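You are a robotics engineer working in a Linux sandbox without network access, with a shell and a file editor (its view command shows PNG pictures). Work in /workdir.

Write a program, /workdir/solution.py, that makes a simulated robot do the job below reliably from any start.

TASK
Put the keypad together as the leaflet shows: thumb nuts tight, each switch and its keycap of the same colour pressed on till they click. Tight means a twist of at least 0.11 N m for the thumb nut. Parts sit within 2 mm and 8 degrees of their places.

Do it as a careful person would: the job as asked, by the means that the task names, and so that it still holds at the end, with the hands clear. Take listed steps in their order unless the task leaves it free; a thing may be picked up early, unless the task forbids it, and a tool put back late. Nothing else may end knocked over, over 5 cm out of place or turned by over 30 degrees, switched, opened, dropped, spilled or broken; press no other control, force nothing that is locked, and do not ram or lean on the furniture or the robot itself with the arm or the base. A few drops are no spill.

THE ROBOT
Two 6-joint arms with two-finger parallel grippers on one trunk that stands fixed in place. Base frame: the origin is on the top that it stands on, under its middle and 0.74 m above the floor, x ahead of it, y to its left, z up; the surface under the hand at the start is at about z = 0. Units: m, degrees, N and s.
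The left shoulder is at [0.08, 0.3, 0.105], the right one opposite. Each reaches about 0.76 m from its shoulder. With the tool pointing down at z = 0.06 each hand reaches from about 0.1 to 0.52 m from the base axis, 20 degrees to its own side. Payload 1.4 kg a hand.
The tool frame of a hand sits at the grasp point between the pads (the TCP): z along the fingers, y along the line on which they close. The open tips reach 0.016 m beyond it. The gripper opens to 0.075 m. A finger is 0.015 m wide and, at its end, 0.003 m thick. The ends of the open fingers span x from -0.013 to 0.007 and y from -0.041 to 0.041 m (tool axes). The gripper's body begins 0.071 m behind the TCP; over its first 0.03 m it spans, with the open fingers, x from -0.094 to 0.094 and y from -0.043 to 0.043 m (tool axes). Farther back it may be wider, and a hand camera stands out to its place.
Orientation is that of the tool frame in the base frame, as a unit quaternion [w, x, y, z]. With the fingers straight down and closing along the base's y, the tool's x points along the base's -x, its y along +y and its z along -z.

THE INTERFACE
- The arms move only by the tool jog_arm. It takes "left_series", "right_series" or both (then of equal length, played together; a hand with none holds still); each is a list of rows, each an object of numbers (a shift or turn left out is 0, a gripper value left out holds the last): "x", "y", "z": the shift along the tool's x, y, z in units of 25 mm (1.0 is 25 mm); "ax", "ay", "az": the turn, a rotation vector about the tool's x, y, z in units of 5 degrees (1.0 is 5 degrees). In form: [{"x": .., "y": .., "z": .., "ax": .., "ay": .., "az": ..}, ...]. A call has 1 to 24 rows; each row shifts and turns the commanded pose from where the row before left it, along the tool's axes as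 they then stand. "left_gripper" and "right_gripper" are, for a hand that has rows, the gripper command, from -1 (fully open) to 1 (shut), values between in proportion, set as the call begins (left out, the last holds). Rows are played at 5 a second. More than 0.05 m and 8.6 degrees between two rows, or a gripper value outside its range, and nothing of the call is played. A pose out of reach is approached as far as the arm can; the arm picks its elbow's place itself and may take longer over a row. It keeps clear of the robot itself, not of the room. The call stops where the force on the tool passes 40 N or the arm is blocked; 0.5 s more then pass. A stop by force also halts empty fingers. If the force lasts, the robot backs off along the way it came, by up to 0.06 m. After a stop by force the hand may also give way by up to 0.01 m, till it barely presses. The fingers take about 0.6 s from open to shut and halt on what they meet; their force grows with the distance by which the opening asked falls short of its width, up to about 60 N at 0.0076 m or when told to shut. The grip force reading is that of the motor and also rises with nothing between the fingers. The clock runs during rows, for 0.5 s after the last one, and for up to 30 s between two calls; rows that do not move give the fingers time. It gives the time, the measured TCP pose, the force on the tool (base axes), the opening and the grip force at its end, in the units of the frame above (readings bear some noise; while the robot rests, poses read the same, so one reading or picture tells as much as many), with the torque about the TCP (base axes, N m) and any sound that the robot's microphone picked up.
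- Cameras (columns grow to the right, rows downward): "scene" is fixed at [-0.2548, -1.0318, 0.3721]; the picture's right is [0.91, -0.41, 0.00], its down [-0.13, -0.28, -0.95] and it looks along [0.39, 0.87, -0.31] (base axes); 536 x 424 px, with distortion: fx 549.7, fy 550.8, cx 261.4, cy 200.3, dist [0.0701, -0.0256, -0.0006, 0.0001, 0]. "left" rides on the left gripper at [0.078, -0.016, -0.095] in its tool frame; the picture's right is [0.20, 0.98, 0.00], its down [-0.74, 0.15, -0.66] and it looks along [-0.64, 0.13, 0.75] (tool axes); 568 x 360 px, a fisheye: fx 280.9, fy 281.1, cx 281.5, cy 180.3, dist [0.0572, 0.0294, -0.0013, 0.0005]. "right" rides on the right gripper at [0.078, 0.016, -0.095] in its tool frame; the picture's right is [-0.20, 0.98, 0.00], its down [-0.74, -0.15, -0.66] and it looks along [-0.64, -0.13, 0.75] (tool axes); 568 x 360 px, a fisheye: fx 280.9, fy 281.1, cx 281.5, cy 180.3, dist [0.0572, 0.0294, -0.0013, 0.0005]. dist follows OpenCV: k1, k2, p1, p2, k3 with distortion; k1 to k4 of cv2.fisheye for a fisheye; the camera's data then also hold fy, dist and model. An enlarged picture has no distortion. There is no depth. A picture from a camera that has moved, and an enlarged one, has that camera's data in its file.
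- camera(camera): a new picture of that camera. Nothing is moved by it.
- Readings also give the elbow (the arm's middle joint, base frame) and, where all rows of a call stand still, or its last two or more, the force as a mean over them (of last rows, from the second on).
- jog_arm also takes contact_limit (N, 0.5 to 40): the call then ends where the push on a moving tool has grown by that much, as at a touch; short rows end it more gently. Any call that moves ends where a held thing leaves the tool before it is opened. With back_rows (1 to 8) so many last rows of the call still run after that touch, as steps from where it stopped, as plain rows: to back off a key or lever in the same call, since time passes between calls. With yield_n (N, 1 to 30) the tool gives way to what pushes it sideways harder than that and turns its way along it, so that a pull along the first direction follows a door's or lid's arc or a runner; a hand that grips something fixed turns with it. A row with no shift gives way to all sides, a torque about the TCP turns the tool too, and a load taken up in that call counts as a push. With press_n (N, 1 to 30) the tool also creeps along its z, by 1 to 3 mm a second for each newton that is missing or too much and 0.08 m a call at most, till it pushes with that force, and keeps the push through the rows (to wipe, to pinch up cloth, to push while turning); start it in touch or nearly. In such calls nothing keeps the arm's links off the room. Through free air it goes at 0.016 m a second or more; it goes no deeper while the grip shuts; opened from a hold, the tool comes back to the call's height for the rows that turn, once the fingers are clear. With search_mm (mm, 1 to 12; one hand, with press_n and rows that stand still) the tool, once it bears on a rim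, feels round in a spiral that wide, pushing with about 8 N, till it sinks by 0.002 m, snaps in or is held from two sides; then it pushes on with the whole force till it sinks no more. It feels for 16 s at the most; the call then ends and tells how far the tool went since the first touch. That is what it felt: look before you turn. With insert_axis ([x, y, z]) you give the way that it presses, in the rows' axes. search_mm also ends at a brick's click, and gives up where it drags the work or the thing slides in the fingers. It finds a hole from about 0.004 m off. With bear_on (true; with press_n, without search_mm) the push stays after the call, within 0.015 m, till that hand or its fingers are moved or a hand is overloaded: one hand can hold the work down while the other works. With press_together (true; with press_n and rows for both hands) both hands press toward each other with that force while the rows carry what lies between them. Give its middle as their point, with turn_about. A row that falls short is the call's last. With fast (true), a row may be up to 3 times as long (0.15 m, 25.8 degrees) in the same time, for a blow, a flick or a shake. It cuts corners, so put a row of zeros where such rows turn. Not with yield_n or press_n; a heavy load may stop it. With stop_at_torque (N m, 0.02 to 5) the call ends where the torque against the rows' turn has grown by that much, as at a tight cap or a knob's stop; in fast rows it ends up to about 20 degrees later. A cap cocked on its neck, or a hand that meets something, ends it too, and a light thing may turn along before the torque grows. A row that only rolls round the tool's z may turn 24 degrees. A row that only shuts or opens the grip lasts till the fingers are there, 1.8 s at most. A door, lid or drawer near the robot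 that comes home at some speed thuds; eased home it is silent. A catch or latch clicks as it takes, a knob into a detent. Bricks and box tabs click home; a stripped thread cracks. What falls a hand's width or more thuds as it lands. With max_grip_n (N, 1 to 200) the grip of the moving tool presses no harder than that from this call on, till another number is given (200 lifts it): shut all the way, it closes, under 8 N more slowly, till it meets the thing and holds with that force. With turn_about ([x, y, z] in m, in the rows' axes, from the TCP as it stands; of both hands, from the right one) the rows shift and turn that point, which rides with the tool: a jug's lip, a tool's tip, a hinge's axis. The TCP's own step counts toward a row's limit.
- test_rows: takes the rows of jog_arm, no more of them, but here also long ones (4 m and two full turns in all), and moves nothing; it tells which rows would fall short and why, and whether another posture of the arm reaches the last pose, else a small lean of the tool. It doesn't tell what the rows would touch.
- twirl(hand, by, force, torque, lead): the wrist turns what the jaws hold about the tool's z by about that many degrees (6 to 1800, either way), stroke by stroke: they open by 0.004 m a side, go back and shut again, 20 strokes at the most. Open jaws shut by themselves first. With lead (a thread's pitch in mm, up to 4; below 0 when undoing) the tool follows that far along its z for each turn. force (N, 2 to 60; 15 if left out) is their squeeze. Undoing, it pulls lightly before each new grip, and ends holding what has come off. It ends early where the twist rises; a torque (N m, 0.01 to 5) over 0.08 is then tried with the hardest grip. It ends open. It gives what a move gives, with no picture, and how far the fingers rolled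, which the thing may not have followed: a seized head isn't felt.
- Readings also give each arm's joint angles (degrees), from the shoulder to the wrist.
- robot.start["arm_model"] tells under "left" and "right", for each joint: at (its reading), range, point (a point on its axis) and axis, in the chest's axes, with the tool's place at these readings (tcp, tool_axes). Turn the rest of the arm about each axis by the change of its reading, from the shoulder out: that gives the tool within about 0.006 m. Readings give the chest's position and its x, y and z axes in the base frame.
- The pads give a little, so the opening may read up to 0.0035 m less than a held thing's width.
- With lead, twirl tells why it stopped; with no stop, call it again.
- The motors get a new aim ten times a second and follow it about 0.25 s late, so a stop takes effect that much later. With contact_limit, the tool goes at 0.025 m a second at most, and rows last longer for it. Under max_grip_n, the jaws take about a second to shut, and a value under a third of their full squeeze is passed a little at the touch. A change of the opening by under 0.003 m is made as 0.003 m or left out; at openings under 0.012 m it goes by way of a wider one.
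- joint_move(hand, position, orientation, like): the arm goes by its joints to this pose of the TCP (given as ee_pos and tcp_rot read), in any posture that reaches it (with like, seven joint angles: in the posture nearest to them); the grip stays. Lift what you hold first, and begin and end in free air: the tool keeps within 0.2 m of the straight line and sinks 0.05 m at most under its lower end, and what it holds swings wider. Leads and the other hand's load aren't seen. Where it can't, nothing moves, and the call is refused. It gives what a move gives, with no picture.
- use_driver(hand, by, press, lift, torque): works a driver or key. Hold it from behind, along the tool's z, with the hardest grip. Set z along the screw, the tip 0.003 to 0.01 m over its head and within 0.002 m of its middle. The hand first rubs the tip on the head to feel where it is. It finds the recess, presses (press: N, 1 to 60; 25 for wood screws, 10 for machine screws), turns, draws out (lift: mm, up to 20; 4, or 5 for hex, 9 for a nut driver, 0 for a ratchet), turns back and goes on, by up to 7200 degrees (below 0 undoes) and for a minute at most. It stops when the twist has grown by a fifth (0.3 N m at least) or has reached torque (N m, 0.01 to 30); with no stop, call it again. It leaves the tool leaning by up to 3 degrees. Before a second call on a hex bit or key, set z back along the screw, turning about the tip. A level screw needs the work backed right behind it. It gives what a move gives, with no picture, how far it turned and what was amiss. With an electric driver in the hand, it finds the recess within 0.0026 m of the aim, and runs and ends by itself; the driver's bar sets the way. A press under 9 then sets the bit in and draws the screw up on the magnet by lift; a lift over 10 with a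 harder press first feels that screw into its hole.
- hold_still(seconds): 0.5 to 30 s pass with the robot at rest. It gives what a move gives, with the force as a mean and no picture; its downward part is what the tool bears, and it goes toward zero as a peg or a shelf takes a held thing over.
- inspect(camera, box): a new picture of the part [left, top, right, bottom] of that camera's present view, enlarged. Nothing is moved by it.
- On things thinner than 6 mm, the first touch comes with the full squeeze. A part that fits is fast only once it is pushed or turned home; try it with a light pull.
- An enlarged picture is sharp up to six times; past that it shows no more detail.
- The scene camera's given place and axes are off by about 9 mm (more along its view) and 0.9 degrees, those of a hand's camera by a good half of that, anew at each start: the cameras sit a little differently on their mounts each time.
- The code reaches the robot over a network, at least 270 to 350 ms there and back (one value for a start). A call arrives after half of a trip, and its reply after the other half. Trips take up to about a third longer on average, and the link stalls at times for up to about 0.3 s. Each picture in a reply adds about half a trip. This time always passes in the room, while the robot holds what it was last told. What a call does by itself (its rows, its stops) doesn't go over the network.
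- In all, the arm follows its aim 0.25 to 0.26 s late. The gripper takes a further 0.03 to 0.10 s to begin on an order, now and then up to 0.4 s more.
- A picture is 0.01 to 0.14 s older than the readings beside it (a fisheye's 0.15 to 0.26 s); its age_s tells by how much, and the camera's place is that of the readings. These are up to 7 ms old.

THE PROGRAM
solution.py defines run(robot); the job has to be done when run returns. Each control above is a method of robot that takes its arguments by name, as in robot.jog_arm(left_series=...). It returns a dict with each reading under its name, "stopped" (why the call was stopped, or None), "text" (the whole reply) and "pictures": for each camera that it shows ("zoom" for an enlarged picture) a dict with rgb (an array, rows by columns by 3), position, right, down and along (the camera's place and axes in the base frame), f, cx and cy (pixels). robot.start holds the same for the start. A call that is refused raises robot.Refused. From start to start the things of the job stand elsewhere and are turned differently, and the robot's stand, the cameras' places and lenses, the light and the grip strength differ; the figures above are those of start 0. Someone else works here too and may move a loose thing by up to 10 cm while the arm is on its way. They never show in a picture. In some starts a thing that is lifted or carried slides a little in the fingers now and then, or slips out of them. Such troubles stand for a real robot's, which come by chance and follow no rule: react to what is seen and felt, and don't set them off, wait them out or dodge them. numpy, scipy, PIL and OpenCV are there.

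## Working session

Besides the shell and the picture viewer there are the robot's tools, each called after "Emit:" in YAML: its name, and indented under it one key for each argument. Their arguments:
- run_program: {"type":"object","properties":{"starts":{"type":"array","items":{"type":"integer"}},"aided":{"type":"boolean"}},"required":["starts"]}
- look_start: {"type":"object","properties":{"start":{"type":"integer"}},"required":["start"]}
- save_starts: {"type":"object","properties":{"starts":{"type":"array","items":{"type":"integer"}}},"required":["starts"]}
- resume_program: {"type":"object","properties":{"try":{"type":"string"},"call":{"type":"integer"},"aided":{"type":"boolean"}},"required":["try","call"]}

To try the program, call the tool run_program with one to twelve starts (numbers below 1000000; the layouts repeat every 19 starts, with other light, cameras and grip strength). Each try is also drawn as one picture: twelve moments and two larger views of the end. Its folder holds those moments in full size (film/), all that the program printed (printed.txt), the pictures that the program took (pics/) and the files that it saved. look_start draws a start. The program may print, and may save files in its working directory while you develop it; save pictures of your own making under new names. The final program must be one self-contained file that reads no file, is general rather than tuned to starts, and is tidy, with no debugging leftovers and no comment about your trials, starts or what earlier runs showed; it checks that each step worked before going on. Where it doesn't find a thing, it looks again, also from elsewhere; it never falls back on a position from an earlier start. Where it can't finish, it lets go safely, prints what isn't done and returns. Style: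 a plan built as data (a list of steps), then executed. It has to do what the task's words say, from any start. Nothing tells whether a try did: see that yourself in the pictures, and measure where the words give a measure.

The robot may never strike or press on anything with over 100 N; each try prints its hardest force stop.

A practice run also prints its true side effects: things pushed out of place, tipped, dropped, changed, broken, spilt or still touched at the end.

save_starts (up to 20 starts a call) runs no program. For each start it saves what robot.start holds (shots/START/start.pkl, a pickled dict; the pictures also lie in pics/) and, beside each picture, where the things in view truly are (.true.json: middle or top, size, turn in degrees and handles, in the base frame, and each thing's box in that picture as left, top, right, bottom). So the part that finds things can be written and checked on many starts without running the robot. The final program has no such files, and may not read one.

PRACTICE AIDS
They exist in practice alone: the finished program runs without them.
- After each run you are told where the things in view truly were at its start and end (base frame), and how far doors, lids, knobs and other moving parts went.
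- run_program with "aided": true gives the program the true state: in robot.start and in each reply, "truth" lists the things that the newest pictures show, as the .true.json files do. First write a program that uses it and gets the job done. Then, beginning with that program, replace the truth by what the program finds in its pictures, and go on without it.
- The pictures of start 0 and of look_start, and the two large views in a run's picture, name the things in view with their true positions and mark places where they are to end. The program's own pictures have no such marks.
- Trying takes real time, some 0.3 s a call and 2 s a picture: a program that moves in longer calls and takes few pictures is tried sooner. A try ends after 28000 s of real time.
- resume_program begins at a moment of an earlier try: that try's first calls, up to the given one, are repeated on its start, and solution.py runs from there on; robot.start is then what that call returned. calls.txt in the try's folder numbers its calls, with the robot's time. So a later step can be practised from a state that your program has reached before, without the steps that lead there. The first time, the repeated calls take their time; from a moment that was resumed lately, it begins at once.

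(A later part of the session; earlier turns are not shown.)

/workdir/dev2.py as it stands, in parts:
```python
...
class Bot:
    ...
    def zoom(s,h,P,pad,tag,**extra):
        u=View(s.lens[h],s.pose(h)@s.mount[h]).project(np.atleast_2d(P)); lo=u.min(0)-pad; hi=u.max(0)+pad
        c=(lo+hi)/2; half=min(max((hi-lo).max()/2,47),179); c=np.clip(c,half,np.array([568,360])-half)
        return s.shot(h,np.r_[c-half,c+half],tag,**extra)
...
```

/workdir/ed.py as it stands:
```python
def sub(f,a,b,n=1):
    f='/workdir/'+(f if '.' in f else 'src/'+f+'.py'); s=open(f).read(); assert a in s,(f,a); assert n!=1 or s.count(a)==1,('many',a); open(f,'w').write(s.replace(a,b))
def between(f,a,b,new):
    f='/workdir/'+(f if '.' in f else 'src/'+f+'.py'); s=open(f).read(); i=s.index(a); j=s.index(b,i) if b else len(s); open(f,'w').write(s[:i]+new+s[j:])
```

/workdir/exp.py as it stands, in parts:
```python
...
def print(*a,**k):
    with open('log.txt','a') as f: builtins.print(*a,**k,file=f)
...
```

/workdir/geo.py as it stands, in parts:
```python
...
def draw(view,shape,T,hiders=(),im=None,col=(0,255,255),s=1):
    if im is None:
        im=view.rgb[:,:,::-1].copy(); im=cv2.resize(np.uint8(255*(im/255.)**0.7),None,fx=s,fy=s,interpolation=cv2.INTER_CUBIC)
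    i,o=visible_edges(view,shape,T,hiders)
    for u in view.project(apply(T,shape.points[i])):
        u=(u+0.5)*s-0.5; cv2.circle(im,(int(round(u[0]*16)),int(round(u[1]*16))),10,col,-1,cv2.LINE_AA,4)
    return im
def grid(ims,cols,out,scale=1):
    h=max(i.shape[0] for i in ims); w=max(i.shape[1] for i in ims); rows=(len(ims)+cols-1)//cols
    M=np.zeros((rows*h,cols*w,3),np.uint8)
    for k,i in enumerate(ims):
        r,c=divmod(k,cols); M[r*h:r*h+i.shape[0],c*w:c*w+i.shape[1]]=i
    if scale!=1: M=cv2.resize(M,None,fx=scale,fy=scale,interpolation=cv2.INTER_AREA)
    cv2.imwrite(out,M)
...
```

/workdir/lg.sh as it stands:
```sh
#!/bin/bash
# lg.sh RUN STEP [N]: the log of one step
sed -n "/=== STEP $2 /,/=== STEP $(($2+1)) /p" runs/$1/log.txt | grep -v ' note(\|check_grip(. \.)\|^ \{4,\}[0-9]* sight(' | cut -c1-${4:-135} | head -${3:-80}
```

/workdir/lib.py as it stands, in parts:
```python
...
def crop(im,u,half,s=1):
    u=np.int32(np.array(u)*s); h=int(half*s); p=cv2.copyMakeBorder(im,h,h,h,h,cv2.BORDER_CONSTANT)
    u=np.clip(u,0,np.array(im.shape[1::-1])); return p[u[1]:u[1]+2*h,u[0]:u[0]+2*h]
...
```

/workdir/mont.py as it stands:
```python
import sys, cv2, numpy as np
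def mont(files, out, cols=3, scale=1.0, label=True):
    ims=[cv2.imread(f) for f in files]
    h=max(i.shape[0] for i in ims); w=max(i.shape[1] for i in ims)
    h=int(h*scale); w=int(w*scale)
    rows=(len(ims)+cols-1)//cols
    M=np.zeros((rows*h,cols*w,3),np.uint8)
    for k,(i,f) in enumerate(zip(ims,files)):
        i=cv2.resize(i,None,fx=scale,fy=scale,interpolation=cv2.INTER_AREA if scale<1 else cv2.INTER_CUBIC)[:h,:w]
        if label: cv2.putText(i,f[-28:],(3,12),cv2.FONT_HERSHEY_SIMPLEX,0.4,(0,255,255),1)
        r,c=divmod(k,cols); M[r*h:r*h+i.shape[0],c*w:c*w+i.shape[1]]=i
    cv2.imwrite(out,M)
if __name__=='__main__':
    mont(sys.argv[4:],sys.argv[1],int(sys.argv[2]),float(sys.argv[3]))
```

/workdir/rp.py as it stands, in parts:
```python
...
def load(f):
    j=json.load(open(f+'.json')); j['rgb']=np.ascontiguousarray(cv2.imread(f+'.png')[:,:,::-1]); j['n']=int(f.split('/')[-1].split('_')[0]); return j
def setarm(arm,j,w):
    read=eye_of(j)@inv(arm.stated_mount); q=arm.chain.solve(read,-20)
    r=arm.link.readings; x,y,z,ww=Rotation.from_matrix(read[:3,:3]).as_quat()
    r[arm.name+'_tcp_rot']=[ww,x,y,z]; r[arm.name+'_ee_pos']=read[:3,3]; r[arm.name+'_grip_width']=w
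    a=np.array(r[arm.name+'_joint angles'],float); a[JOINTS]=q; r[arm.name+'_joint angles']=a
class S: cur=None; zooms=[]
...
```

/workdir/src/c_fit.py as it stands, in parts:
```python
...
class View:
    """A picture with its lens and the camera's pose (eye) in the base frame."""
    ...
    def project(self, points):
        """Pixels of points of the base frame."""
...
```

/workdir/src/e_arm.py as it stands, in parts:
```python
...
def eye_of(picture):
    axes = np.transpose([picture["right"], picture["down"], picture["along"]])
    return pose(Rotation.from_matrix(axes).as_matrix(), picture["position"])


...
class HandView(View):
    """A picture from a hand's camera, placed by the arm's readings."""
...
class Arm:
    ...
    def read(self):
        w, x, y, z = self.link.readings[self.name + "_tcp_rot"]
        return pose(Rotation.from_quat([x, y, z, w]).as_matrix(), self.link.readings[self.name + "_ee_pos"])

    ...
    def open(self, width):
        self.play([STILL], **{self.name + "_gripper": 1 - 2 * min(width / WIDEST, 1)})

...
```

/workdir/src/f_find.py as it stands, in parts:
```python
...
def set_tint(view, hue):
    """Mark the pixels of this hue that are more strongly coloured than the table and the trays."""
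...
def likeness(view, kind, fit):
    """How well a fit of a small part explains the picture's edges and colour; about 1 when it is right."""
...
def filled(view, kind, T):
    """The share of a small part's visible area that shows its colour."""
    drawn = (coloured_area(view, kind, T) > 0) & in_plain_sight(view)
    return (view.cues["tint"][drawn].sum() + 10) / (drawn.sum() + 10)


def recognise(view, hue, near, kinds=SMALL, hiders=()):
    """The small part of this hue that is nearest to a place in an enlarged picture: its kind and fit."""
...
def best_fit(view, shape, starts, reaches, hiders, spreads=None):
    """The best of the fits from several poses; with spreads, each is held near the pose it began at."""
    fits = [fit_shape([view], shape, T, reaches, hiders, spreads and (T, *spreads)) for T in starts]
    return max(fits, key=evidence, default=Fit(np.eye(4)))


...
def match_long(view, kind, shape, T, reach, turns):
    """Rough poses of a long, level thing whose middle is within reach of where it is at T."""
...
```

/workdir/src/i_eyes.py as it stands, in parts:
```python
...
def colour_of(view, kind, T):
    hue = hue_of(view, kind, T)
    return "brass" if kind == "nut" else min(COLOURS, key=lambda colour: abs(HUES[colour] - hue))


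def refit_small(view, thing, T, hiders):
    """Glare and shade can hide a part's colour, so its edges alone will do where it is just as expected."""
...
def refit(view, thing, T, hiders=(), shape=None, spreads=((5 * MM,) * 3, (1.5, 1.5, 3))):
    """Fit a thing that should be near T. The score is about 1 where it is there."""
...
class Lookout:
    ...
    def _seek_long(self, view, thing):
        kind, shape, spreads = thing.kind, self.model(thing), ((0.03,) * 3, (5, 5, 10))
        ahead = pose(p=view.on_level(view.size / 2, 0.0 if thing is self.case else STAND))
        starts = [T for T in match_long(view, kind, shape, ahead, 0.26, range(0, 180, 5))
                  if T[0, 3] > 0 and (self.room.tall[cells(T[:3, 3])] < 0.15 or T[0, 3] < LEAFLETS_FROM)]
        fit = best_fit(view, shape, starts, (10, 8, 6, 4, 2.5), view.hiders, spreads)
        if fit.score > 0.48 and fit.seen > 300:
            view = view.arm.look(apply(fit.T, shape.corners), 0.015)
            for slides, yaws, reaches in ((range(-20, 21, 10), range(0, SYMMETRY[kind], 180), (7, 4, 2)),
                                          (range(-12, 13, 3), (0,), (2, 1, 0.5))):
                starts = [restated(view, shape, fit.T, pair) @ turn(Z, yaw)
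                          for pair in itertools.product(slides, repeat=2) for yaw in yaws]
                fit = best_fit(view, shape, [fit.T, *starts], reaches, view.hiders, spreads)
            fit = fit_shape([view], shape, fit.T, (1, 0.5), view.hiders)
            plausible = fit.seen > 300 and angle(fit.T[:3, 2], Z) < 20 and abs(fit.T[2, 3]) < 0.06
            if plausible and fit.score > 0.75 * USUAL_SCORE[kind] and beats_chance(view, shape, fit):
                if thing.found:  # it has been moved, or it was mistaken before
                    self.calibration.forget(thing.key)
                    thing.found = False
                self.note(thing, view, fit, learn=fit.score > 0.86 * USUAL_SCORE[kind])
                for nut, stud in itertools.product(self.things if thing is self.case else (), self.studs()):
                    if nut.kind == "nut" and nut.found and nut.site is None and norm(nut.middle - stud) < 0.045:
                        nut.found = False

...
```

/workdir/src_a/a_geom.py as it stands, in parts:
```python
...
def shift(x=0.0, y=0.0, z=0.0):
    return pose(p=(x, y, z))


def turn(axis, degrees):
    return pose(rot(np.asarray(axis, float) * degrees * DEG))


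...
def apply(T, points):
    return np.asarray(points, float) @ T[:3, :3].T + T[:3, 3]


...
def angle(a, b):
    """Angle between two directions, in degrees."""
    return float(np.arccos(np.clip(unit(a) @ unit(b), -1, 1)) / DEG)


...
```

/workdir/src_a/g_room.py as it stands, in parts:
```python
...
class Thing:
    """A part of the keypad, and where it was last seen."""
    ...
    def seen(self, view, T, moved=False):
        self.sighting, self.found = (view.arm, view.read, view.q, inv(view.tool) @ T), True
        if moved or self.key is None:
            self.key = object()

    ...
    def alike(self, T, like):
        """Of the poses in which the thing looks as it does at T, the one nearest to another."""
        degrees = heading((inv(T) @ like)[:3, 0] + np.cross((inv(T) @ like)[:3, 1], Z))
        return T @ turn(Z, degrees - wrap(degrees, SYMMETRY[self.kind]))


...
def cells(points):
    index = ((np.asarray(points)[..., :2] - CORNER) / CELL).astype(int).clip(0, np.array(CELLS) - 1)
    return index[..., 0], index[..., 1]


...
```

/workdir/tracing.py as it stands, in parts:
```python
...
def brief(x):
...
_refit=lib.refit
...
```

```bash
cd /workdir && D=runs/060_start33/dbg; python mont.py v/a.png 4 0.6 $D/1295_b*.jpg $D/1298_b*.jpg $D/1300_b*.jpg $D/1313_b*.jpg $D/1316_b*.jpg $D/1326_b*.jpg $D/1332_b*.jpg $D/1337_b*.jpg; ./lg.sh 060_start33 14 24 120
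```

```text
=== STEP 14 click the green keycap call 1086 t 1513 real 1377
1086 search([case])
  1087 open(R 0.013) -> None F[-0.6, -0.2, -0.7] w13.2 tw 0.02 
  1090 travel(R <390 -300 110 h-90 t0>) -> None  
  1090 scan(R)
    = (1, array([-0.7, -1.4,  3.3]))
  1094 travel(R <294 -165 150 h-60 t0>) -> None  
  1094 scan(R)
    = (1, array([-0.7, -1.4,  3.3]))
  1100 travel(R <321 -370 150 h75 t0>) -> None  
  1100 scan(R)
    = (1, array([-0.7, -1.4,  3.3]))
  1106 travel(L <330 300 150 h90 t0>) -> None  
  1106 scan(L)
    = (1, array([4.2, 0.9, 2. ]))
  1112 travel(R <294 -435 150 h150 t0>) -> None  
  1112 scan(R)
    = (1, array([-0.7, -1.4,  3.3]))
  1118 travel(L <293 67 110 h135 t0>) -> None  
  1118 scan(L)
    = (1, array([4.2, 0.9, 2. ]))
  1124 travel(R <60 -570 150 h180 t0>) -> None  
  1124 scan(R)
    = (1, array([-0.7, -1.4,  3.3]))
```

View /workdir/v/a.png

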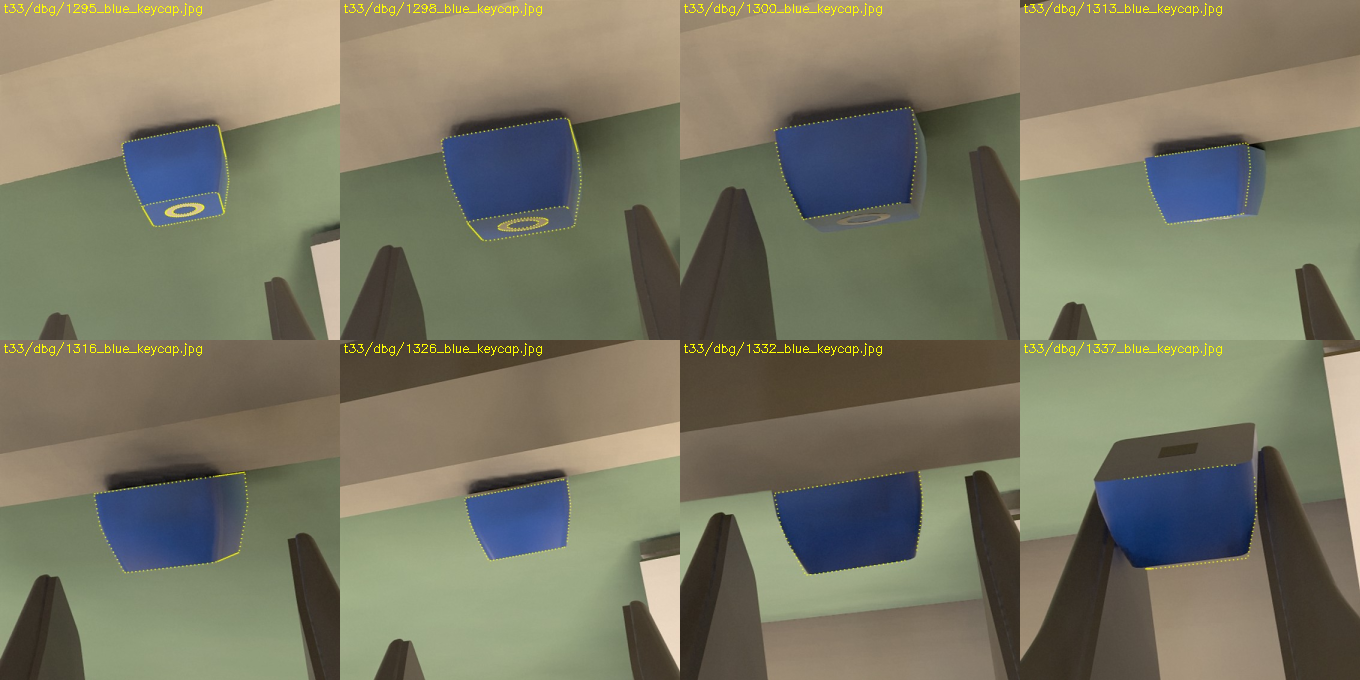

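```bash
cd /workdir && D=runs/060_start33/dbg; python mont.py v/a.png 4 0.6 $(ls $D/1{09,1,2}*_scan.jpg | head -31 | sed -n '1,4p;6p;8,13p;30p'); grep -n -A6 'def evidence' src/c_fit.py src/f_find.py | cut -c1-150; sed -n '/^def likeness/,/^def recognise/p;/^def best_fit/,$p' src/f_find.py
```

```text
src/c_fit.py:80:def evidence(fit):
src/c_fit.py-81-    """How surely a fit is no accident: a pose in which little would show explains little."""
src/c_fit.py-82-    return (fit.score - 0.25) * np.sqrt(fit.seen)
src/c_fit.py-83-
src/c_fit.py-84-
src/c_fit.py-85-def visible_edges(view, shape, T, hiders):
src/c_fit.py-86-    """Indices of the shape's edge points that show in the view, and which of them are outline."""
def likeness(view, kind, fit):
    """How well a fit of a small part explains the picture's edges and colour; about 1 when it is right."""
    drawn = coloured_area(view, kind, fit.T) > 0
    around = cover(view, [(SHAPES[kind], fit.T)], int(2 * MM * view.scale(fit.T[:3, 3]))) & in_plain_sight(view)
    shown = view.cues["tint"] > 0
    overlap = (drawn & shown & around).sum() / max(((drawn | shown) & around).sum(), 1)
    return fit.score / USUAL_SCORE[kind] * min(1.0, overlap / 0.78)


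def filled(view, kind, T):
    """The share of a small part's visible area that shows its colour."""
    drawn = (coloured_area(view, kind, T) > 0) & in_plain_sight(view)
    return (view.cues["tint"][drawn].sum() + 10) / (drawn.sum() + 10)


def recognise(view, hue, near, kinds=SMALL, hiders=()):
def best_fit(view, shape, starts, reaches, hiders, spreads=None):
    """The best of the fits from several poses; with spreads, each is held near the pose it began at."""
    fits = [fit_shape([view], shape, T, reaches, hiders, spreads and (T, *spreads)) for T in starts]
    return max(fits, key=evidence, default=Fit(np.eye(4)))


def beats_chance(view, shape, fit):
    """Whether a fit finds clearly more edges than the shape does anywhere, as it would on a speckled ground."""
    beside = fit.T @ shift(4 * MM, 2.5 * MM) @ turn(Z, 6)
    chance = fit_shape([view], shape, beside, (0.3,), view.hiders, (beside, (1e-6,) * 3, (1e-3,) * 3))
    return fit.score > chance.score + 0.25


def match_long(view, kind, shape, T, reach, turns):
    """Rough poses of a long, level thing whose middle is within reach of where it is at T."""
    grain = max(1.25 * MM, reach / 100)
    flat = overhead(view, apply(T, shape.middle), reach + 0.09, grain)
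    green = cv2.blur(np.float32(np.where(flat.valid, colours(flat)[2] > 0.25, 0.5)), (int(0.02 / grain),) * 2)
    away = np.linalg.norm(np.indices(green.shape) - len(green) / 2, axis=0) * grain
    built_on = len(shape.solids) > len(SHAPES[kind].solids)
    likely = green > 0.4 if kind == "board" else (green < 0.6) | built_on
    return match_shape(flat, shape, T, turns, (away < reach) & likely)


def restated(view, shape, T, slides):
    """The level pose in which the ends of a long thing show so far (mm) along it from where they do at T."""
    half, eye = shape.corners[:, 0].max(), view.eye[:3, 3]
    ends = view.on_level(view.project(apply(T, np.outer(np.multiply(slides, MM) + (-half, half), X))), 0)
    along = ends[1] - ends[0]
    return pose(rot(Z * heading(along) * DEG), eye + (ends.mean(0) - eye) * 2 * half / norm(along))
```

View /workdir/v/a.png

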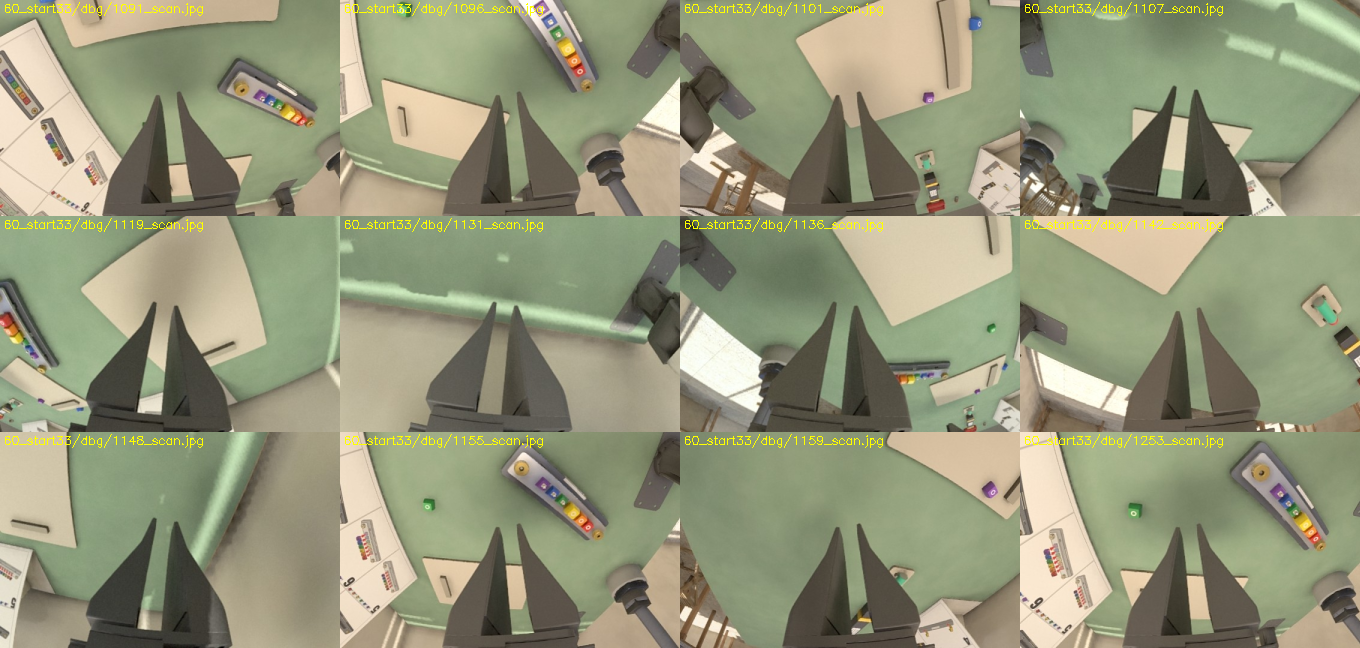

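```bash
cd /workdir && cat rp.py; sed -n '/^def match_shape/,/^def /p' src/*.py | head -50; sed -n '/^class HandView/,/^class Link/p' src/e_arm.py; grep -n 'camera' runs/060_start33/calls.txt | awk -F: '$1>1085 && $1<1095' | cut -c1-200; ls runs/060_start33/pics | sed -n '1,3p'
```

```text
"""offline replay of the scans of a run, from its pictures"""
from tracing import *
import json,tracing
tracing.log=lib.log=print
tracing.save=lambda *a:None; tracing.dump=lambda *a:None
def load(f):
    j=json.load(open(f+'.json')); j['rgb']=np.ascontiguousarray(cv2.imread(f+'.png')[:,:,::-1]); j['n']=int(f.split('/')[-1].split('_')[0]); return j
def setarm(arm,j,w):
    read=eye_of(j)@inv(arm.stated_mount); q=arm.chain.solve(read,-20)
    r=arm.link.readings; x,y,z,ww=Rotation.from_matrix(read[:3,:3]).as_quat()
    r[arm.name+'_tcp_rot']=[ww,x,y,z]; r[arm.name+'_ee_pos']=read[:3,3]; r[arm.name+'_grip_width']=w
    a=np.array(r[arm.name+'_joint angles'],float); a[JOINTS]=q; r[arm.name+'_joint angles']=a
class S: cur=None; zooms=[]
def look(arm,points=None,margin=0):
    if points is None: return HandView(S.cur,arm)
    p=np.atleast_2d(points).mean(0); vs=[HandView(j,arm) for j in S.zooms]
    offs=[norm(v.project(p)/v.size-0.5) for v in vs]
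    if not vs or min(offs)>0.3: print('   no such zoom'); v=HandView(S.cur,arm); v.rgb=v.rgb*0; return v
    k=int(np.argmin(offs)); D.n=S.zooms[k]['n']; return vs[k]
Arm.look=look; Arm.open=lambda *_:None
def replay(run,start,last):
    class R: pass
    R.start=pickle.load(open(f'shots/{start}/start.pkl','rb'))
    job=Job(R,PLAN); H=job.hands
    fs=[f[:-4] for f in sorted(glob.glob(f'runs/{run}/pics/*.png'))][3:]
    H.room.views=[HandView(a.lens,a) for a in H.arms]; H.room.chart(job.things)
    for a,ff in zip(H.arms,(fs[0:2],fs[2:4])):
        S.zooms=[load(f) for f in ff]; S.cur=S.zooms[0]; setarm(a,S.cur,0.07); a.find_mount()
    groups=[]
    for f in fs[4:]:
        if 'zoom' in f: groups[-1].append(f)
        else: groups.append([f])
    for g in groups:
        S.cur=load(g[0]); D.n=S.cur['n']
        if D.n>last: break
        S.zooms=[j for j in map(load,g[1:25]) if norm(np.subtract(j['position'],S.cur['position']))<0.001]; a=H.arms['right' in g[0]]; setarm(a,S.cur,0.013)
        print('SCAN',g[0][-9:],brief(a.pose)); job.lookout.scan(a)
        for b in H.arms: print('      ',b.name,b.errors[:6].round(1))
    return job
if __name__=='__main__': job=replay(sys.argv[1],sys.argv[2],int(sys.argv[3]))
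def match_shape(flat, shape, T, turns, allowed, count=4):
    """The likeliest poses of a level shape in an overhead view, with its middle on an allowed pixel."""
    index, _ = visible_edges(flat, shape, T, ())
    P, centre = apply(T, shape.points[index]), apply(T, shape.middle)
    middle = flat.project(centre)
    places = (flat.project(P) - middle) @ (1, 1j)
    across = (flat.project(P + 1e-4 * shape.tangents[index] @ T[:3, :3].T) - middle) @ (1, 1j) - places
    across = -across ** 2 / np.abs(across) ** 2 * shape.weight[index] / shape.weight[index].sum()
    field_ = edge_field(flat, 1.2)
    spectrum = cv2.dft(field_)
    size = len(field_)
    found = []
    for degrees, scale in itertools.product(turns, (0.88, 0.94, 1.0, 1.06, 1.13)):
        spin = np.exp(-1j * degrees * DEG)
        spots = places * spin * scale
        template = np.zeros((size, size), np.complex64)
        np.add.at(template, (np.rint(spots.imag).astype(int) % size, np.rint(spots.real).astype(int) % size),
                  across * spin ** 2)
        product = cv2.mulSpectrums(spectrum, cv2.dft(template.view(np.float32).reshape(size, size, 2)), 0,
                                   conjB=True)
        scores = cv2.idft(product, flags=cv2.DFT_SCALE)[..., 0] * allowed
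        for _ in range(2):
            _, score, _, pixel = cv2.minMaxLoc(scores)
            cv2.circle(scores, pixel, 4, 0, -1)
            level = flat.eye[2, 3] - (flat.eye[2, 3] - centre[2]) / scale
            found.append((score, pose(p=flat.on_level(pixel, level)) @ turn(Z, degrees) @ pose(p=-centre) @ T))
    best = []
    for score, T in sorted(found, key=lambda item: -item[0]):
        pixel = flat.project(apply(T, shape.middle))
        if all(norm(pixel - other) > 4 or gap(T, B)[1] > 20 for _, B, other in best):
            best.append((score, T, pixel))
            if len(best) == count:
                break
    return [T for score, T, _ in best if score > 0]


# ---------------------------------------------------------------- kinematics

JOINTS = [0, 1, 3, 4, 5, 6]


class Chain:
    """One arm's joints: base, shoulder, elbow, wrist pitch, wrist lean and roll, in degrees."""

    def __init__(self, model, chest):
        self.at = np.array(model["at"])[JOINTS]
        self.low, self.high = np.array(model["range"])[JOINTS].T
        self.points = np.array(model["point"])[JOINTS] + chest
        self.axes = unit(np.array(model["axis"])[JOINTS])
        self.tool = pose(Rotation.from_matrix(np.transpose(model["tool_axes"])).as_matrix(),
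class HandView(View):
    """A picture from a hand's camera, placed by the arm's readings."""

    def __init__(self, picture, arm):
        super().__init__(picture, None)
        self.arm, self.read, self.q, self.carried = arm, arm.read, arm.q, arm.carried()
        self.refresh()

    def refresh(self):
        """Take up what has since been learnt about the arm's errors."""
        self.tool = self.arm.corrected(self.read, self.q)
        self.eye, self.hiders = self.tool @ self.arm.mount, [(shape, self.tool @ T) for shape, T in self.carried]

    def empty_handed(self):
        """The same view with the fingers alone taken to hide things."""
        view = copy.copy(self)
        view.hiders, view.cues = self.hiders[:1], {}
        return view


class Link:
1091:1091 1521.1 s camera
000_left.json
000_left.png
000_right.json
```

```bash
cd /workdir && python - <<'P'
from ed import *
sub('src/i_eyes.py','''        starts = [T for T in match_long(view, kind, shape, ahead, 0.26, range(0, 180, 5))
                  if T[0, 3] > 0 and (self.room.tall[cells(T[:3, 3])] < 0.15 or T[0, 3] < LEAFLETS_FROM)]
''','''        starts = match_long(view, kind, shape, ahead, 0.26, range(0, 180, 5))
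        if thing.sighting:
            starts += [thing.T, *match_long(view, kind, shape, thing.T, 0.12, range(-40, 41, 5))]
        starts = [T for T in starts
                  if T[0, 3] > 0 and (self.room.tall[cells(T[:3, 3])] < 0.15 or T[0, 3] < LEAFLETS_FROM)]
''')
P
cat > u2.py <<'P'
from rp import *
import rp
tracing.log=lib.log=lambda *a,**k:None
run='060_start33'
def look(arm,points=None,margin=0): return HandView(S.cur,arm)
Arm.look=look
for f in sorted(glob.glob(f'runs/{run}/pics/1*.png')):
    n=int(f.split('/')[-1].split('_')[0])
    if 'zoom' in f or n not in (1091,1096,1101,1107,1119,1136,1155,1253): continue
    out=[]
    for d in (np.eye(4),shift(0.05,0.06)@turn(Z,20),shift(-0.07,-0.03)@turn(Z,-10)):
        job,_=pickle.load(open(f'runs/{run}/step14.pkl','rb')); S.cur=load(f[:-4]); a=job.hands.arms['right' in f]; setarm(a,S.cur,0.013)
        C=job.case.T; job.case.seen(HandView(S.cur,a),C@d,moved=True); job.case.found=False; t=time.process_time()
        job.lookout._seek_long(HandView(S.cur,a),job.case)
        out.append('%s %.1fs'%(brief(job.case.T) if job.case.found else '-',time.process_time()-t))
    print(n,out,flush=True)
P
python u2.py
```

```text
(no output)
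```

```bash
cd /workdir && ls runs/060_start33/pics | grep -v 'zoom\|json' | tr '\n' ' '; grep -n 'camera' runs/060_start33/calls.txt | awk '{print $1}' | cut -d: -f1| tr '\n' ' '
```

```text
000_left.png 000_right.png 000_scene.png 019_right.png 038_left.png 049_right.png 061_right.png 073_right.png 083_left.png 092_right.png 101_left.png 109_right.png 1154_right.png 1158_right.png 1164_right.png 1171_left.png 1177_right.png 1183_left.png 1189_right.png 1195_left.png 1200_left.png 1206_right.png 1212_left.png 1218_right.png 1224_right.png 1228_right.png 1235_left.png 1239_left.png 1245_right.png 1249_right.png 1255_left.png 1261_right.png 1268_left.png 1274_right.png 1278_right.png 1284_left.png 1290_right.png 1296_left.png 1302_right.png 1308_left.png 1314_right.png 1318_right.png 198_right.png 205_left.png 212_right.png 216_right.png 509_right.png 854_right.png 858_right.png 17 33 42 52 62 70 77 84 91 170 177 183 187 462 796 800 1091 1095 1101 1107 1113 1119 1125 1131 1136 1142 1148 1154 1159 1163 1170 1174 1180 1184 1190 1196 1202 1208 1212 1218 1224 1230 1236 1242 1248 1252 
```

```bash
cd /workdir && sed -i 's/(1091,1096,1101,1107,1119,1136,1155,1253)/(1154,1158,1164,1171,1183,1200,1218,1318)/' u2.py && python u2.py
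```

```text
1154 ['<235 -204 -0 h-34 t0> 11.4s', '<235 -204 -0 h-34 t0> 11.1s', '<235 -204 -0 h-34 t0> 11.1s']
1158 ['<235 -204 0 h-34 t0> 10.2s', '<235 -204 0 h-34 t0> 9.9s', '<235 -204 0 h-34 t0> 10.2s']
1164 ['- 2.0s', '- 1.8s', '- 1.9s']
1171 ['- 2.0s', '- 1.9s', '- 2.2s']
1183 ['- 10.6s', '- 10.6s', '- 10.4s']
1200 ['- 11.3s', '- 11.5s', '- 11.7s']
1218 ['<235 -204 0 h-34 t0> 12.6s', '<235 -204 0 h-34 t0> 12.1s', '<235 -204 0 h-34 t0> 11.3s']
1318 ['<236 -204 1 h-34 t0> 10.2s', '<236 -204 1 h-34 t0> 10.9s', '<236 -204 1 h-34 t0> 11.8s']
```

```bash
cd /workdir && ls runs/060_start33/pics | grep -v json | awk -F_ '$1>1345 && $1<1420' | tr '\n' ' '; grep -n 'inspect' runs/060_start33/calls.txt | awk -F: '$1>1285 && $1<1345 {print $1}' | tr '\n' ' '; cat > u3.py <<'P'
from rp import *
tracing.log=lib.log=lambda *a,**k:None
run='060_start33'
job,_=pickle.load(open(f'runs/{run}/step14.pkl','rb')); a=job.hands.arms[1]; th=job.things[15]; T=th.T; ims=[]
fs=[f for f in sorted(glob.glob(f'runs/{run}/pics/1*zoom.png')) if int(sys.argv[1])<=int(f.split('/')[-1].split('_')[0])<=int(sys.argv[2])]
for f in fs:
    j=load(f[:-4]); a.link.readings['right_grip_width']=0.03
    base=[g for g in (j,)][0]
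    v=View(j,None); v.hiders=[]
    eye=eye_of(j); v.eye=eye
    print(f[-14:],j.keys() if f==fs[0] else '')
P
python u3.py 1360 1400; sed -n '/^class View/,/^def /p' src/c_fit.py | head -60; sed -n '/    def look(/,/    def /p' src/e_arm.py
```

```text
1346_zoom.png 1348_zoom.png 1357_zoom.png 1362_zoom.png 1365_zoom.png 1367_zoom.png 1380_zoom.png 1383_zoom.png 1393_zoom.png 1396_zoom.png 1399_zoom.png 1404_zoom.png 1290 1295 1298 1300 1313 1316 1326 1329 1332 1337 /1362_zoom.png dict_keys(['position', 'right', 'down', 'along', 'f', 'cx', 'cy', 'age_s', 'rgb', 'n'])
/1365_zoom.png 
/1367_zoom.png 
/1380_zoom.png 
/1383_zoom.png 
/1393_zoom.png 
/1396_zoom.png 
/1399_zoom.png 
class View:
    """A picture with its lens and the camera's pose (eye) in the base frame."""

    def __init__(self, picture, eye):
        self.rgb = np.ascontiguousarray(picture["rgb"]) if "rgb" in picture else None
        self.eye = eye
        self.f = np.array([picture["f"], picture.get("fy", picture["f"])])
        self.c = np.array([picture["cx"], picture["cy"]])
        self.lens = picture.get("model") if "dist" in picture else None
        self.dist = np.asarray(picture.get("dist", ()), float)
        self.cues, self.smoothed, self.colours = {}, {}, None

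    @property
    def size(self):
        return np.array(self.rgb.shape[1::-1])

    def project(self, points):
        """Pixels of points of the base frame."""
        P = apply(inv(self.eye), points)
        if self.lens == "fisheye":
            r = np.hypot(P[..., 0], P[..., 1]) + 1e-12
            a = np.arctan2(r, P[..., 2])
            bent = a * np.polyval(np.r_[self.dist[::-1], 1], np.minimum(a, 1.5) ** 2)
            return P[..., :2] * (bent / r)[..., None] * self.f + self.c
        flat = P[..., :2] / np.maximum(P[..., 2:], 1e-3)
        if self.lens:
            r2 = np.minimum((flat ** 2).sum(-1, keepdims=True), 1.0)
            flat = flat * (1 + self.dist[0] * r2 + self.dist[1] * r2 ** 2)
        return flat * self.f + self.c

    def rays(self, pixels):
        """Directions, in the base frame, in which these pixels look."""
        flat = ((np.asarray(pixels, float) - self.c) / self.f).reshape(-1, 1, 2)
        if self.lens:
            lens = cv2.fisheye if self.lens == "fisheye" else cv2
            flat = lens.undistortPoints(flat, np.eye(3), self.dist)
        rays = unit(np.c_[flat.reshape(-1, 2), np.ones(len(flat))]) @ self.eye[:3, :3].T
        return rays.reshape(np.shape(pixels)[:-1] + (3,))

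    def on_level(self, pixels, z):
        """Where the rays of these pixels meet the level z."""
        rays = self.rays(pixels)
        reach = (z - self.eye[2, 3]) / np.minimum(rays[..., 2:], -1e-3)
        return self.eye[:3, 3] + rays * reach

    def inside(self, pixels, margin=0):
        return np.all((pixels >= margin) & (pixels <= self.size - 1 - margin), axis=-1)

    def scale(self, point):
        """Pixels per metre at a point."""
        return self.f[0] / max(apply(inv(self.eye), point)[2], 0.01)

    def channels(self, blur):
        """Brightness, two colour differences and the cue pictures, smoothed."""
        key = blur, tuple(map(id, self.cues.values()))
        if key not in self.smoothed:
            r, g, b = self.rgb.astype(np.float32).transpose(2, 0, 1)
            layers = [(r + g + b) / 3, 0.8 * (r - g), 0.7 * ((r + g) / 2 - b), *self.cues.values()]
            self.smoothed[key] = [cv2.GaussianBlur(np.float32(a), (0, 0), blur) for a in layers]
        return self.smoothed[key]
    def look(self, points=None, margin=0.0):
        """A picture: the whole view, or the part of it that shows these points with a margin (m)."""
        if points is None:
            return HandView(self.link.call("camera", camera=self.name)["pictures"][self.name], self)
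        camera, points = self.camera(), np.atleast_2d(points)
        pixels = camera.project(points).clip(0, camera.size)
        half = np.ptp(pixels, axis=0).max() / 2 + margin * camera.scale(points.mean(0))
        half = int(np.clip(half, 47, camera.size[1] // 2))
        middle = ((pixels.min(0) + pixels.max(0)) / 2).clip(half, camera.size - half).astype(int)
        box = [*(middle - half).tolist(), *(middle + half).tolist()]
        return HandView(self.link.call("inspect", camera=self.name, box=box)["pictures"]["zoom"], self)

    def find_mount(self):
```

```bash
cd /workdir && cat > u3.py <<'P'
from rp import *
tracing.log=lib.log=lambda *a,**k:None
run='060_start33'
job,_=pickle.load(open(f'runs/{run}/step14.pkl','rb')); a=job.hands.arms[1]; th=job.things[15]; T=th.T; ims=[]
for n in (1362,1365,1367,1380,1383,1393,1396,1399):
    j=load(f'runs/{run}/pics/{n}_zoom')
    # the tool's read pose from the zoom's place: orientation via the whole view is unknown, so use the picture's own axes
    v=View(j,eye_of(j)); read=eye_of(j)@inv(a.stated_mount)
    setarm(a,j,0.03); v=HandView(j,a)
    fit=tracing._refit(v,th,T); ims.append(draw(v,th.shape,fit.T,v.hiders))
    print(n,'%.2f'%fit.score,round(fit.seen),six(inv(T)@fit.T).round(1),'tilt %.0f'%angle(fit.T[:3,2],Z)); T=fit.T
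grid(ims,4,'v/a.png',0.6)
P
python u3.py; cp src/i_eyes.py /tmp/i_eyes_old.py; python - <<'P'
from ed import *
between('src/i_eyes.py','def refit_small(','def refit(','''def refit_small(view, thing, T, hiders):
    """Glare and shade can hide a part's colour, so its edges alone will do where it is just as expected."""
    def turned(fit):
        return min(gap(thing.alike(fit.T, T), T)[1], 12)

    kind, shape = thing.kind, thing.shape
    set_tint(view, thing.hue)
    starts = [shift(x * MM, y * MM) @ T for x, y in ((0, 0), (2, 2), (2, -2), (-2, 2), (-2, -2))]
    fits = [best_fit(view, shape, starts, (2.5, 1.5, 0.8, 0.4), hiders)]
    fits[0].score = likeness(view, kind, fits[0])
    if fits[0].score < 0.88:
        fits.append(recognise(view, thing.hue, apply(T, shape.middle), [kind], hiders)[1])
    fits = [fit for fit in fits if fit.score > 0.3 and colour_of(view, kind, fit.T) == thing.colour]
    if not any(fit.score > 0.88 and turned(fit) < 12 for fit in fits):
        fits.append(best_fit(view, shape, starts, (1.5, 0.8, 0.4), hiders, ((1.5 * MM,) * 3, (1, 1, 2))))
        fits[-1].score *= min(1.0, 0.72 + 0.45 * filled(view, kind, fits[-1].T)) / USUAL_SCORE[kind] * 0.97
    return max(fits, key=lambda fit: fit.score - 0.01 * turned(fit) + 0.12 * np.log1p(fit.seen))


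''')
P
python u3.py
```

```text
1362 0.92 247 [-0.4  3.3 -1.9 -0.1 -0.7 -0.5] tilt 27
1365 0.80 223 [ 0.2  0.5  0.2  0.1 -0.1 -1.1] tilt 27
1367 0.93 221 [-0.  -0.8  0.2 -0.2  0.8  1.8] tilt 27
1380 0.86 130 [-0.6 -1.2 -0.2 -2.2 -0.  -0.1] tilt 29
1383 0.92 139 [ 2.4  1.9 -0.   1.5  0.2  1.2] tilt 28
1393 1.04 95 [-0.6  3.2  0.5  3.6 -0.4 -0.5] tilt 24
1396 0.95 95 [-0.4  7.   2.6  8.2 -0.3  3.4] tilt 16
1399 0.95 120 [ 1.   1.3  0.8  2.3 -0.3  2.4] tilt 14
1362 0.92 247 [-0.4  3.3 -1.9 -0.1 -0.7 -0.5] tilt 27
1365 0.80 223 [ 0.2  0.5  0.2  0.1 -0.1 -1.1] tilt 27
1367 0.93 221 [-0.  -0.8  0.2 -0.2  0.8  1.8] tilt 27
1380 0.86 130 [-0.6 -1.2 -0.2 -2.2 -0.  -0.1] tilt 29
1383 0.92 139 [ 2.4  1.9 -0.   1.5  0.2  1.2] tilt 28
1393 1.04 95 [-0.6  3.2  0.5  3.6 -0.4 -0.5] tilt 24
1396 0.95 95 [-0.4  7.   2.6  8.2 -0.3  3.4] tilt 16
1399 0.95 120 [ 1.   1.3  0.8  2.3 -0.3  2.4] tilt 14
```

View /workdir/v/a.png

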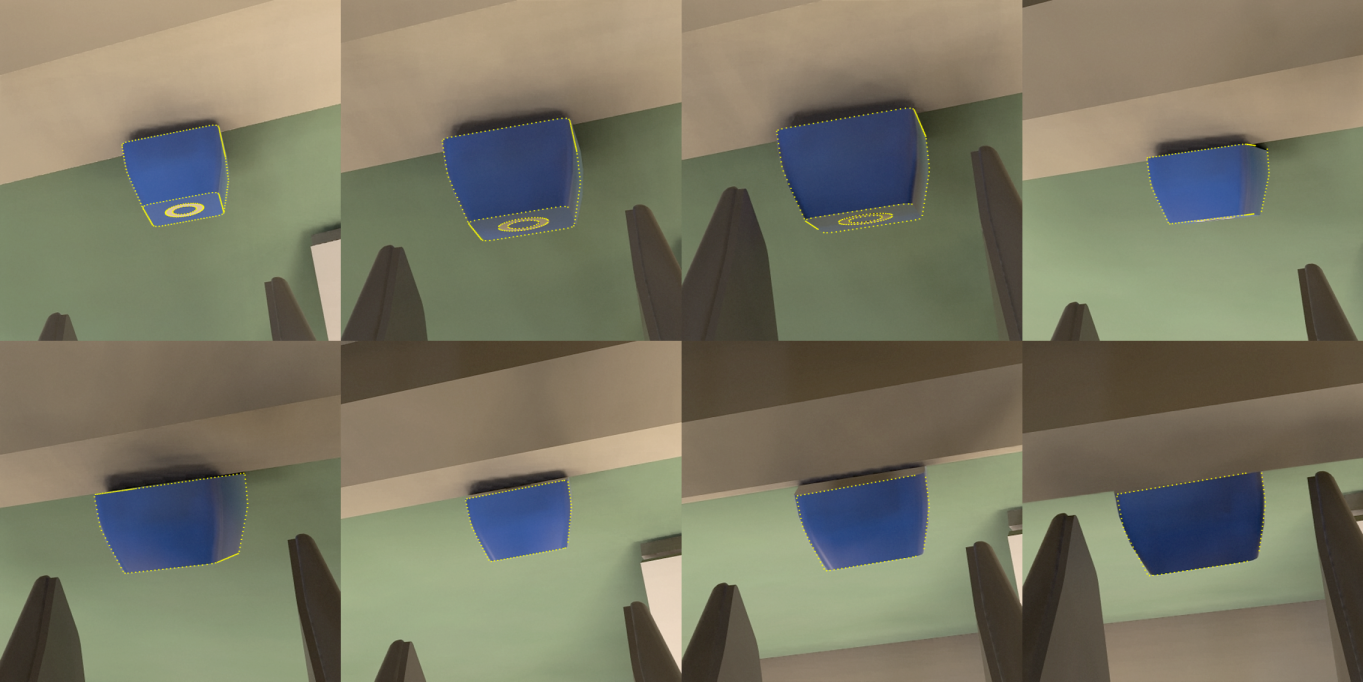

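```bash
cd /workdir && cat > u4.py <<'P'
from lib import *
import lib,random
new=lib.refit_small
src=open('/tmp/i_eyes_old.py').read(); g=dict(lib.__dict__); exec(src[src.index('def refit_small('):src.index('def refit(')],g); old=g['refit_small']
fs=[f for f in glob.glob('runs/0[56]*/dbg/*.pkl') if f[5:8] in('054','060') and any(k in f for k in('nut','switch','keycap'))]
random.seed(1); random.shuffle(fs); fs=fs[int(sys.argv[1])::2]; t0=time.time(); n=0; ims=[]
for f in fs:
    if time.time()-t0>420: break
    v,(kind,colour,T,hiders,shape)=pickle.load(open(f,'rb')); th=Thing(kind,colour); n+=1
    h=v.hiders+hiders
    a=old(v,th,T,h); b=new(v,th,T,h); a.T=th.alike(a.T,T); b.T=th.alike(b.T,T); d=gap(a.T,b.T)
    if d[0]>0.0005 or d[1]>2:
        print(f[5:],'old %.2f n%d %.0fdeg | new %.2f n%d %.0fdeg'%(a.score,a.seen,gap(a.T,T)[1],b.score,b.seen,gap(b.T,T)[1]),flush=True)
        im=draw(v,th.shape,a.T,h,col=(0,0,255)); ims.append(crop(draw(v,th.shape,b.T,h,im),v.project(apply(b.T,th.shape.middle)),150))
print(n,'of',len(fs))
if ims: grid(ims[:15],5,f'v/r{sys.argv[1]}.png',0.9)
P
(python u4.py 0 > o1.txt & python u4.py 1 > o2.txt; wait); cat o1.txt o2.txt
```

```text
054_start23/dbg/0799_purple_switch.pkl old 0.68 n168 7deg | new 0.61 n194 1deg
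060_start21/dbg/0688_yellow_switch.pkl old 0.75 n179 3deg | new 0.73 n184 1deg
98 of 98
060_start21/dbg/1136_green_keycap.pkl old 0.80 n92 23deg | new 0.67 n228 1deg
97 of 97
```

```bash
cd /workdir && python mont.py v/a.png 1 1.2 v/r0.png v/r1.png
```

```text
(no output)
```

View /workdir/v/a.png

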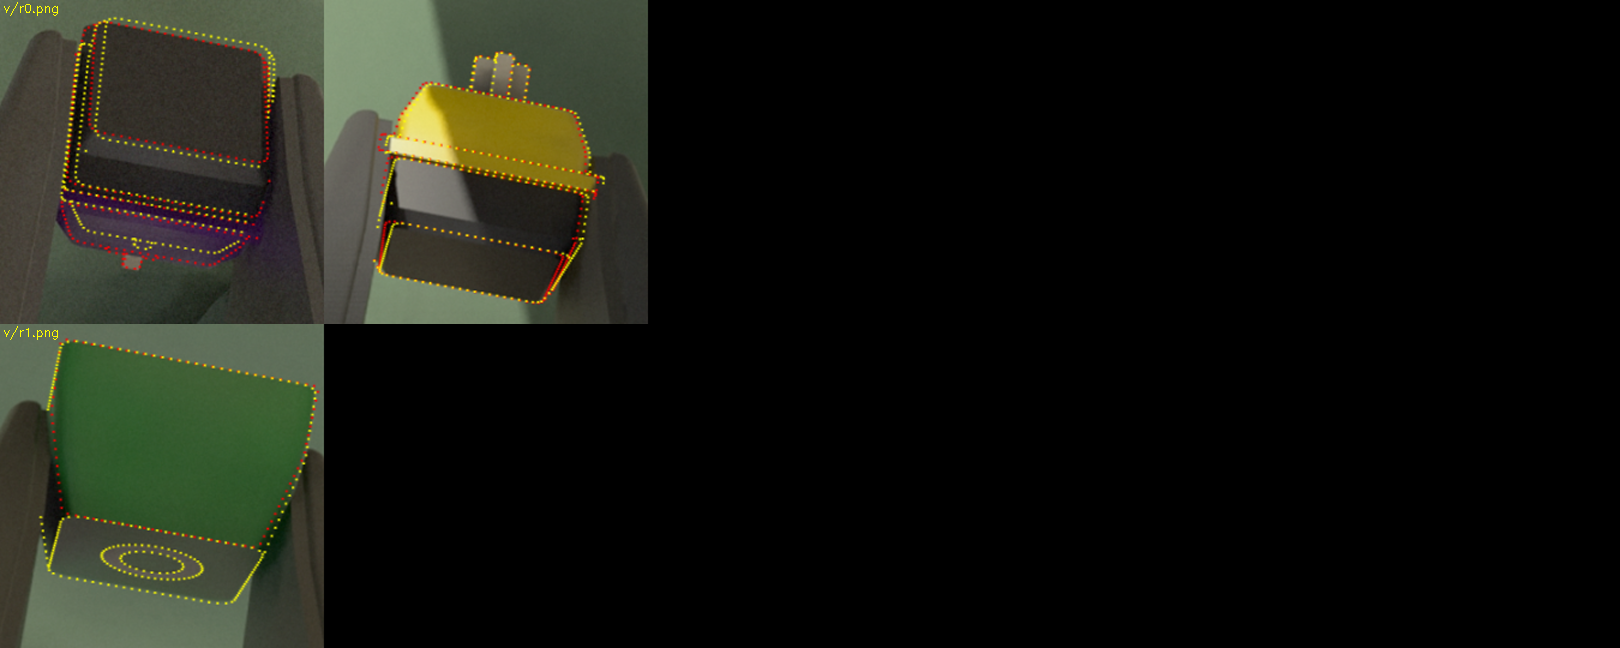

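```bash
cd /workdir && python - <<'P'
from ed import *
sub('src/i_eyes.py','0.12 * np.log1p(fit.seen))','min(fit.seen, 150) / 800)')
P
(python u4.py 0 > o1.txt & python u4.py 1 > o2.txt; wait); cat o1.txt o2.txt; ./lg.sh 060_start23 2 60 150 | grep -v refit | head -50
```

```text
98 of 98
060_start21/dbg/1136_green_keycap.pkl old 0.80 n92 23deg | new 0.67 n228 1deg
97 of 97
=== STEP 2 lay the plate call 138 t 172 real 137
138 search([case])
  139 open(L 0.013) -> None F[0.3, 0.0, -0.6] w13.0 tw 0.02 
  142 travel(L <251 109 150 h135 t0>) -> None  
  142 scan(L)
    = (0, array([ 1.9, -2.7, -0.5]))
144 choose(lay the plate) -> [plate L g(180,-12,30)]  
144 approach(L plate g(180,-12,30))
  147 travel(L <442 21 74 h88 t12>) -> None  
  148 open(L 0.046) -> None F[-2.1, 1.7, -0.2] w46.0 tw 0.02 
149 pick(L plate g(180,-12,30))
  150 settle(L <442 17 49 h88 t12> 0.0015 2) -> None [-0.1  0.9 -0.6  0.1  0.  -0. ] 
  153 settle(L <441 13 37 h88 t12> 0.0015 2) -> None [ 0.5 -1.   2.3  0.2 -0.  -0. ] 
  158 settle(L <441 12 30 h88 t12>) -> None [ 1.7 -0.9  2.7  0.5  0.3  0.1] 
  159 shut(L 40) -> None F[1.6, -1.2, 0.5] w33.5 
  160 settle(L <440 12 57 h88 t12> 0.0056 3) -> None [ 1.2  0.2  1.3 -0.   0.2 -0.1] 
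  161 check_grip(L) -> None (array([  9.5,  -0. ,  40.2, 179.4,   2.2, -12.4]), np.float64(0.49)) 
161 seat(L <0 0 18 h0 t0>)
    [163 jog_arm] stopped in row 1 (left hand): the held thing left the tool; the commanded pose is now the measured one ['stopped in row 1 (left hand
    !! travel the left arm was stopped in row 1 (left hand): the held thing left the tool; the commanded pose is now the measured one
  !! seat the left arm was stopped in row 1 (left hand): the held thing left the tool; the commanded pose is now the measured one
PRINT lay the plate: the left arm was stopped in row 1 (left hand): the held thing left the tool; the commanded pose is now the measured one
165 open(L 0.012) -> None F[0.4, -0.1, -0.2] w12.0 tw 0.01 
166 settle(L <440 14 84 h88 t12> 0.006 3) -> None [-0.2  0.2 -1.9 -0.3 -0.3  0. ] 
  167 search([plate])
    170 travel(L <294 165 150 h60 t0>) -> None  
    170 scan(L)
      = (0, array([ 1.9, -2.6, -0.3]))
172 choose(lay the plate) -> [plate L g(180,-12,30)]  cpu 2.5
172 approach(L plate g(180,-12,30))
  175 travel(L <439 24 74 h87 t12>) -> None  
  176 open(L 0.046) -> None F[0.9, -1.0, 1.3] w46.0 tw -0.01 
177 pick(L plate g(180,-12,30))
  179 settle(L <440 19 49 h87 t12> 0.0015 2) -> None [ 0.6  0.5  2.6 -0.   0.1  0.2] 
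  182 settle(L <439 16 37 h87 t12> 0.0015 2) -> None [ 0.   0.6 -0.5 -0.  -0.2 -0.1] 
  186 settle(L <439 15 30 h87 t12>) -> None [-0.   0.2  2.1 -0.3  0.   0.2] 
  187 shut(L 40) -> None F[0.8, -0.5, 0.3] w33.5 
  188 settle(L <439 15 56 h87 t12> 0.0056 3) -> None [-0.  -0.6  0.1  0.   0.2  0.1] 
  189 check_grip(L) -> None (array([ 31.9,   0.1,  14.2, 178.6,  -0.1, -18.6]), np.float64(0.79)) 
189 seat(L <0 0 18 h0 t0>)
  192 travel(L <393 251 59 h77 t12>) -> None  
  193 sight(L) -> . 1.05 
  195 feed(L <0 0 18 h0 t0> 1.6)
    197 miss [ 1.3  0.4 18.2 -0.3 -3.6  0.5] 1.65 F[0.6, 0.1, 1.2] w33.3
    199 miss [-2.6  0.2 13.1  0.4 -0.2 -0.1] 2.62 F[0.5, -0.3, -1.1] w33.3
    201 miss [ 1.4 -1.5 12.4  0.   0.  -0.2] 2.17 F[-0.7, -0.7, 0.5] w33.3
    203 miss [ 1.3 -1.  11.8 -0.   0.1 -0. ] 1.60 F[1.2, -0.3, 0.2] w33.3
    205 miss [ 1.5 -0.3 12.3 -0.3 -0.2  0.3] 1.66 F[1.6, 0.7, 0.7] w33.3
```

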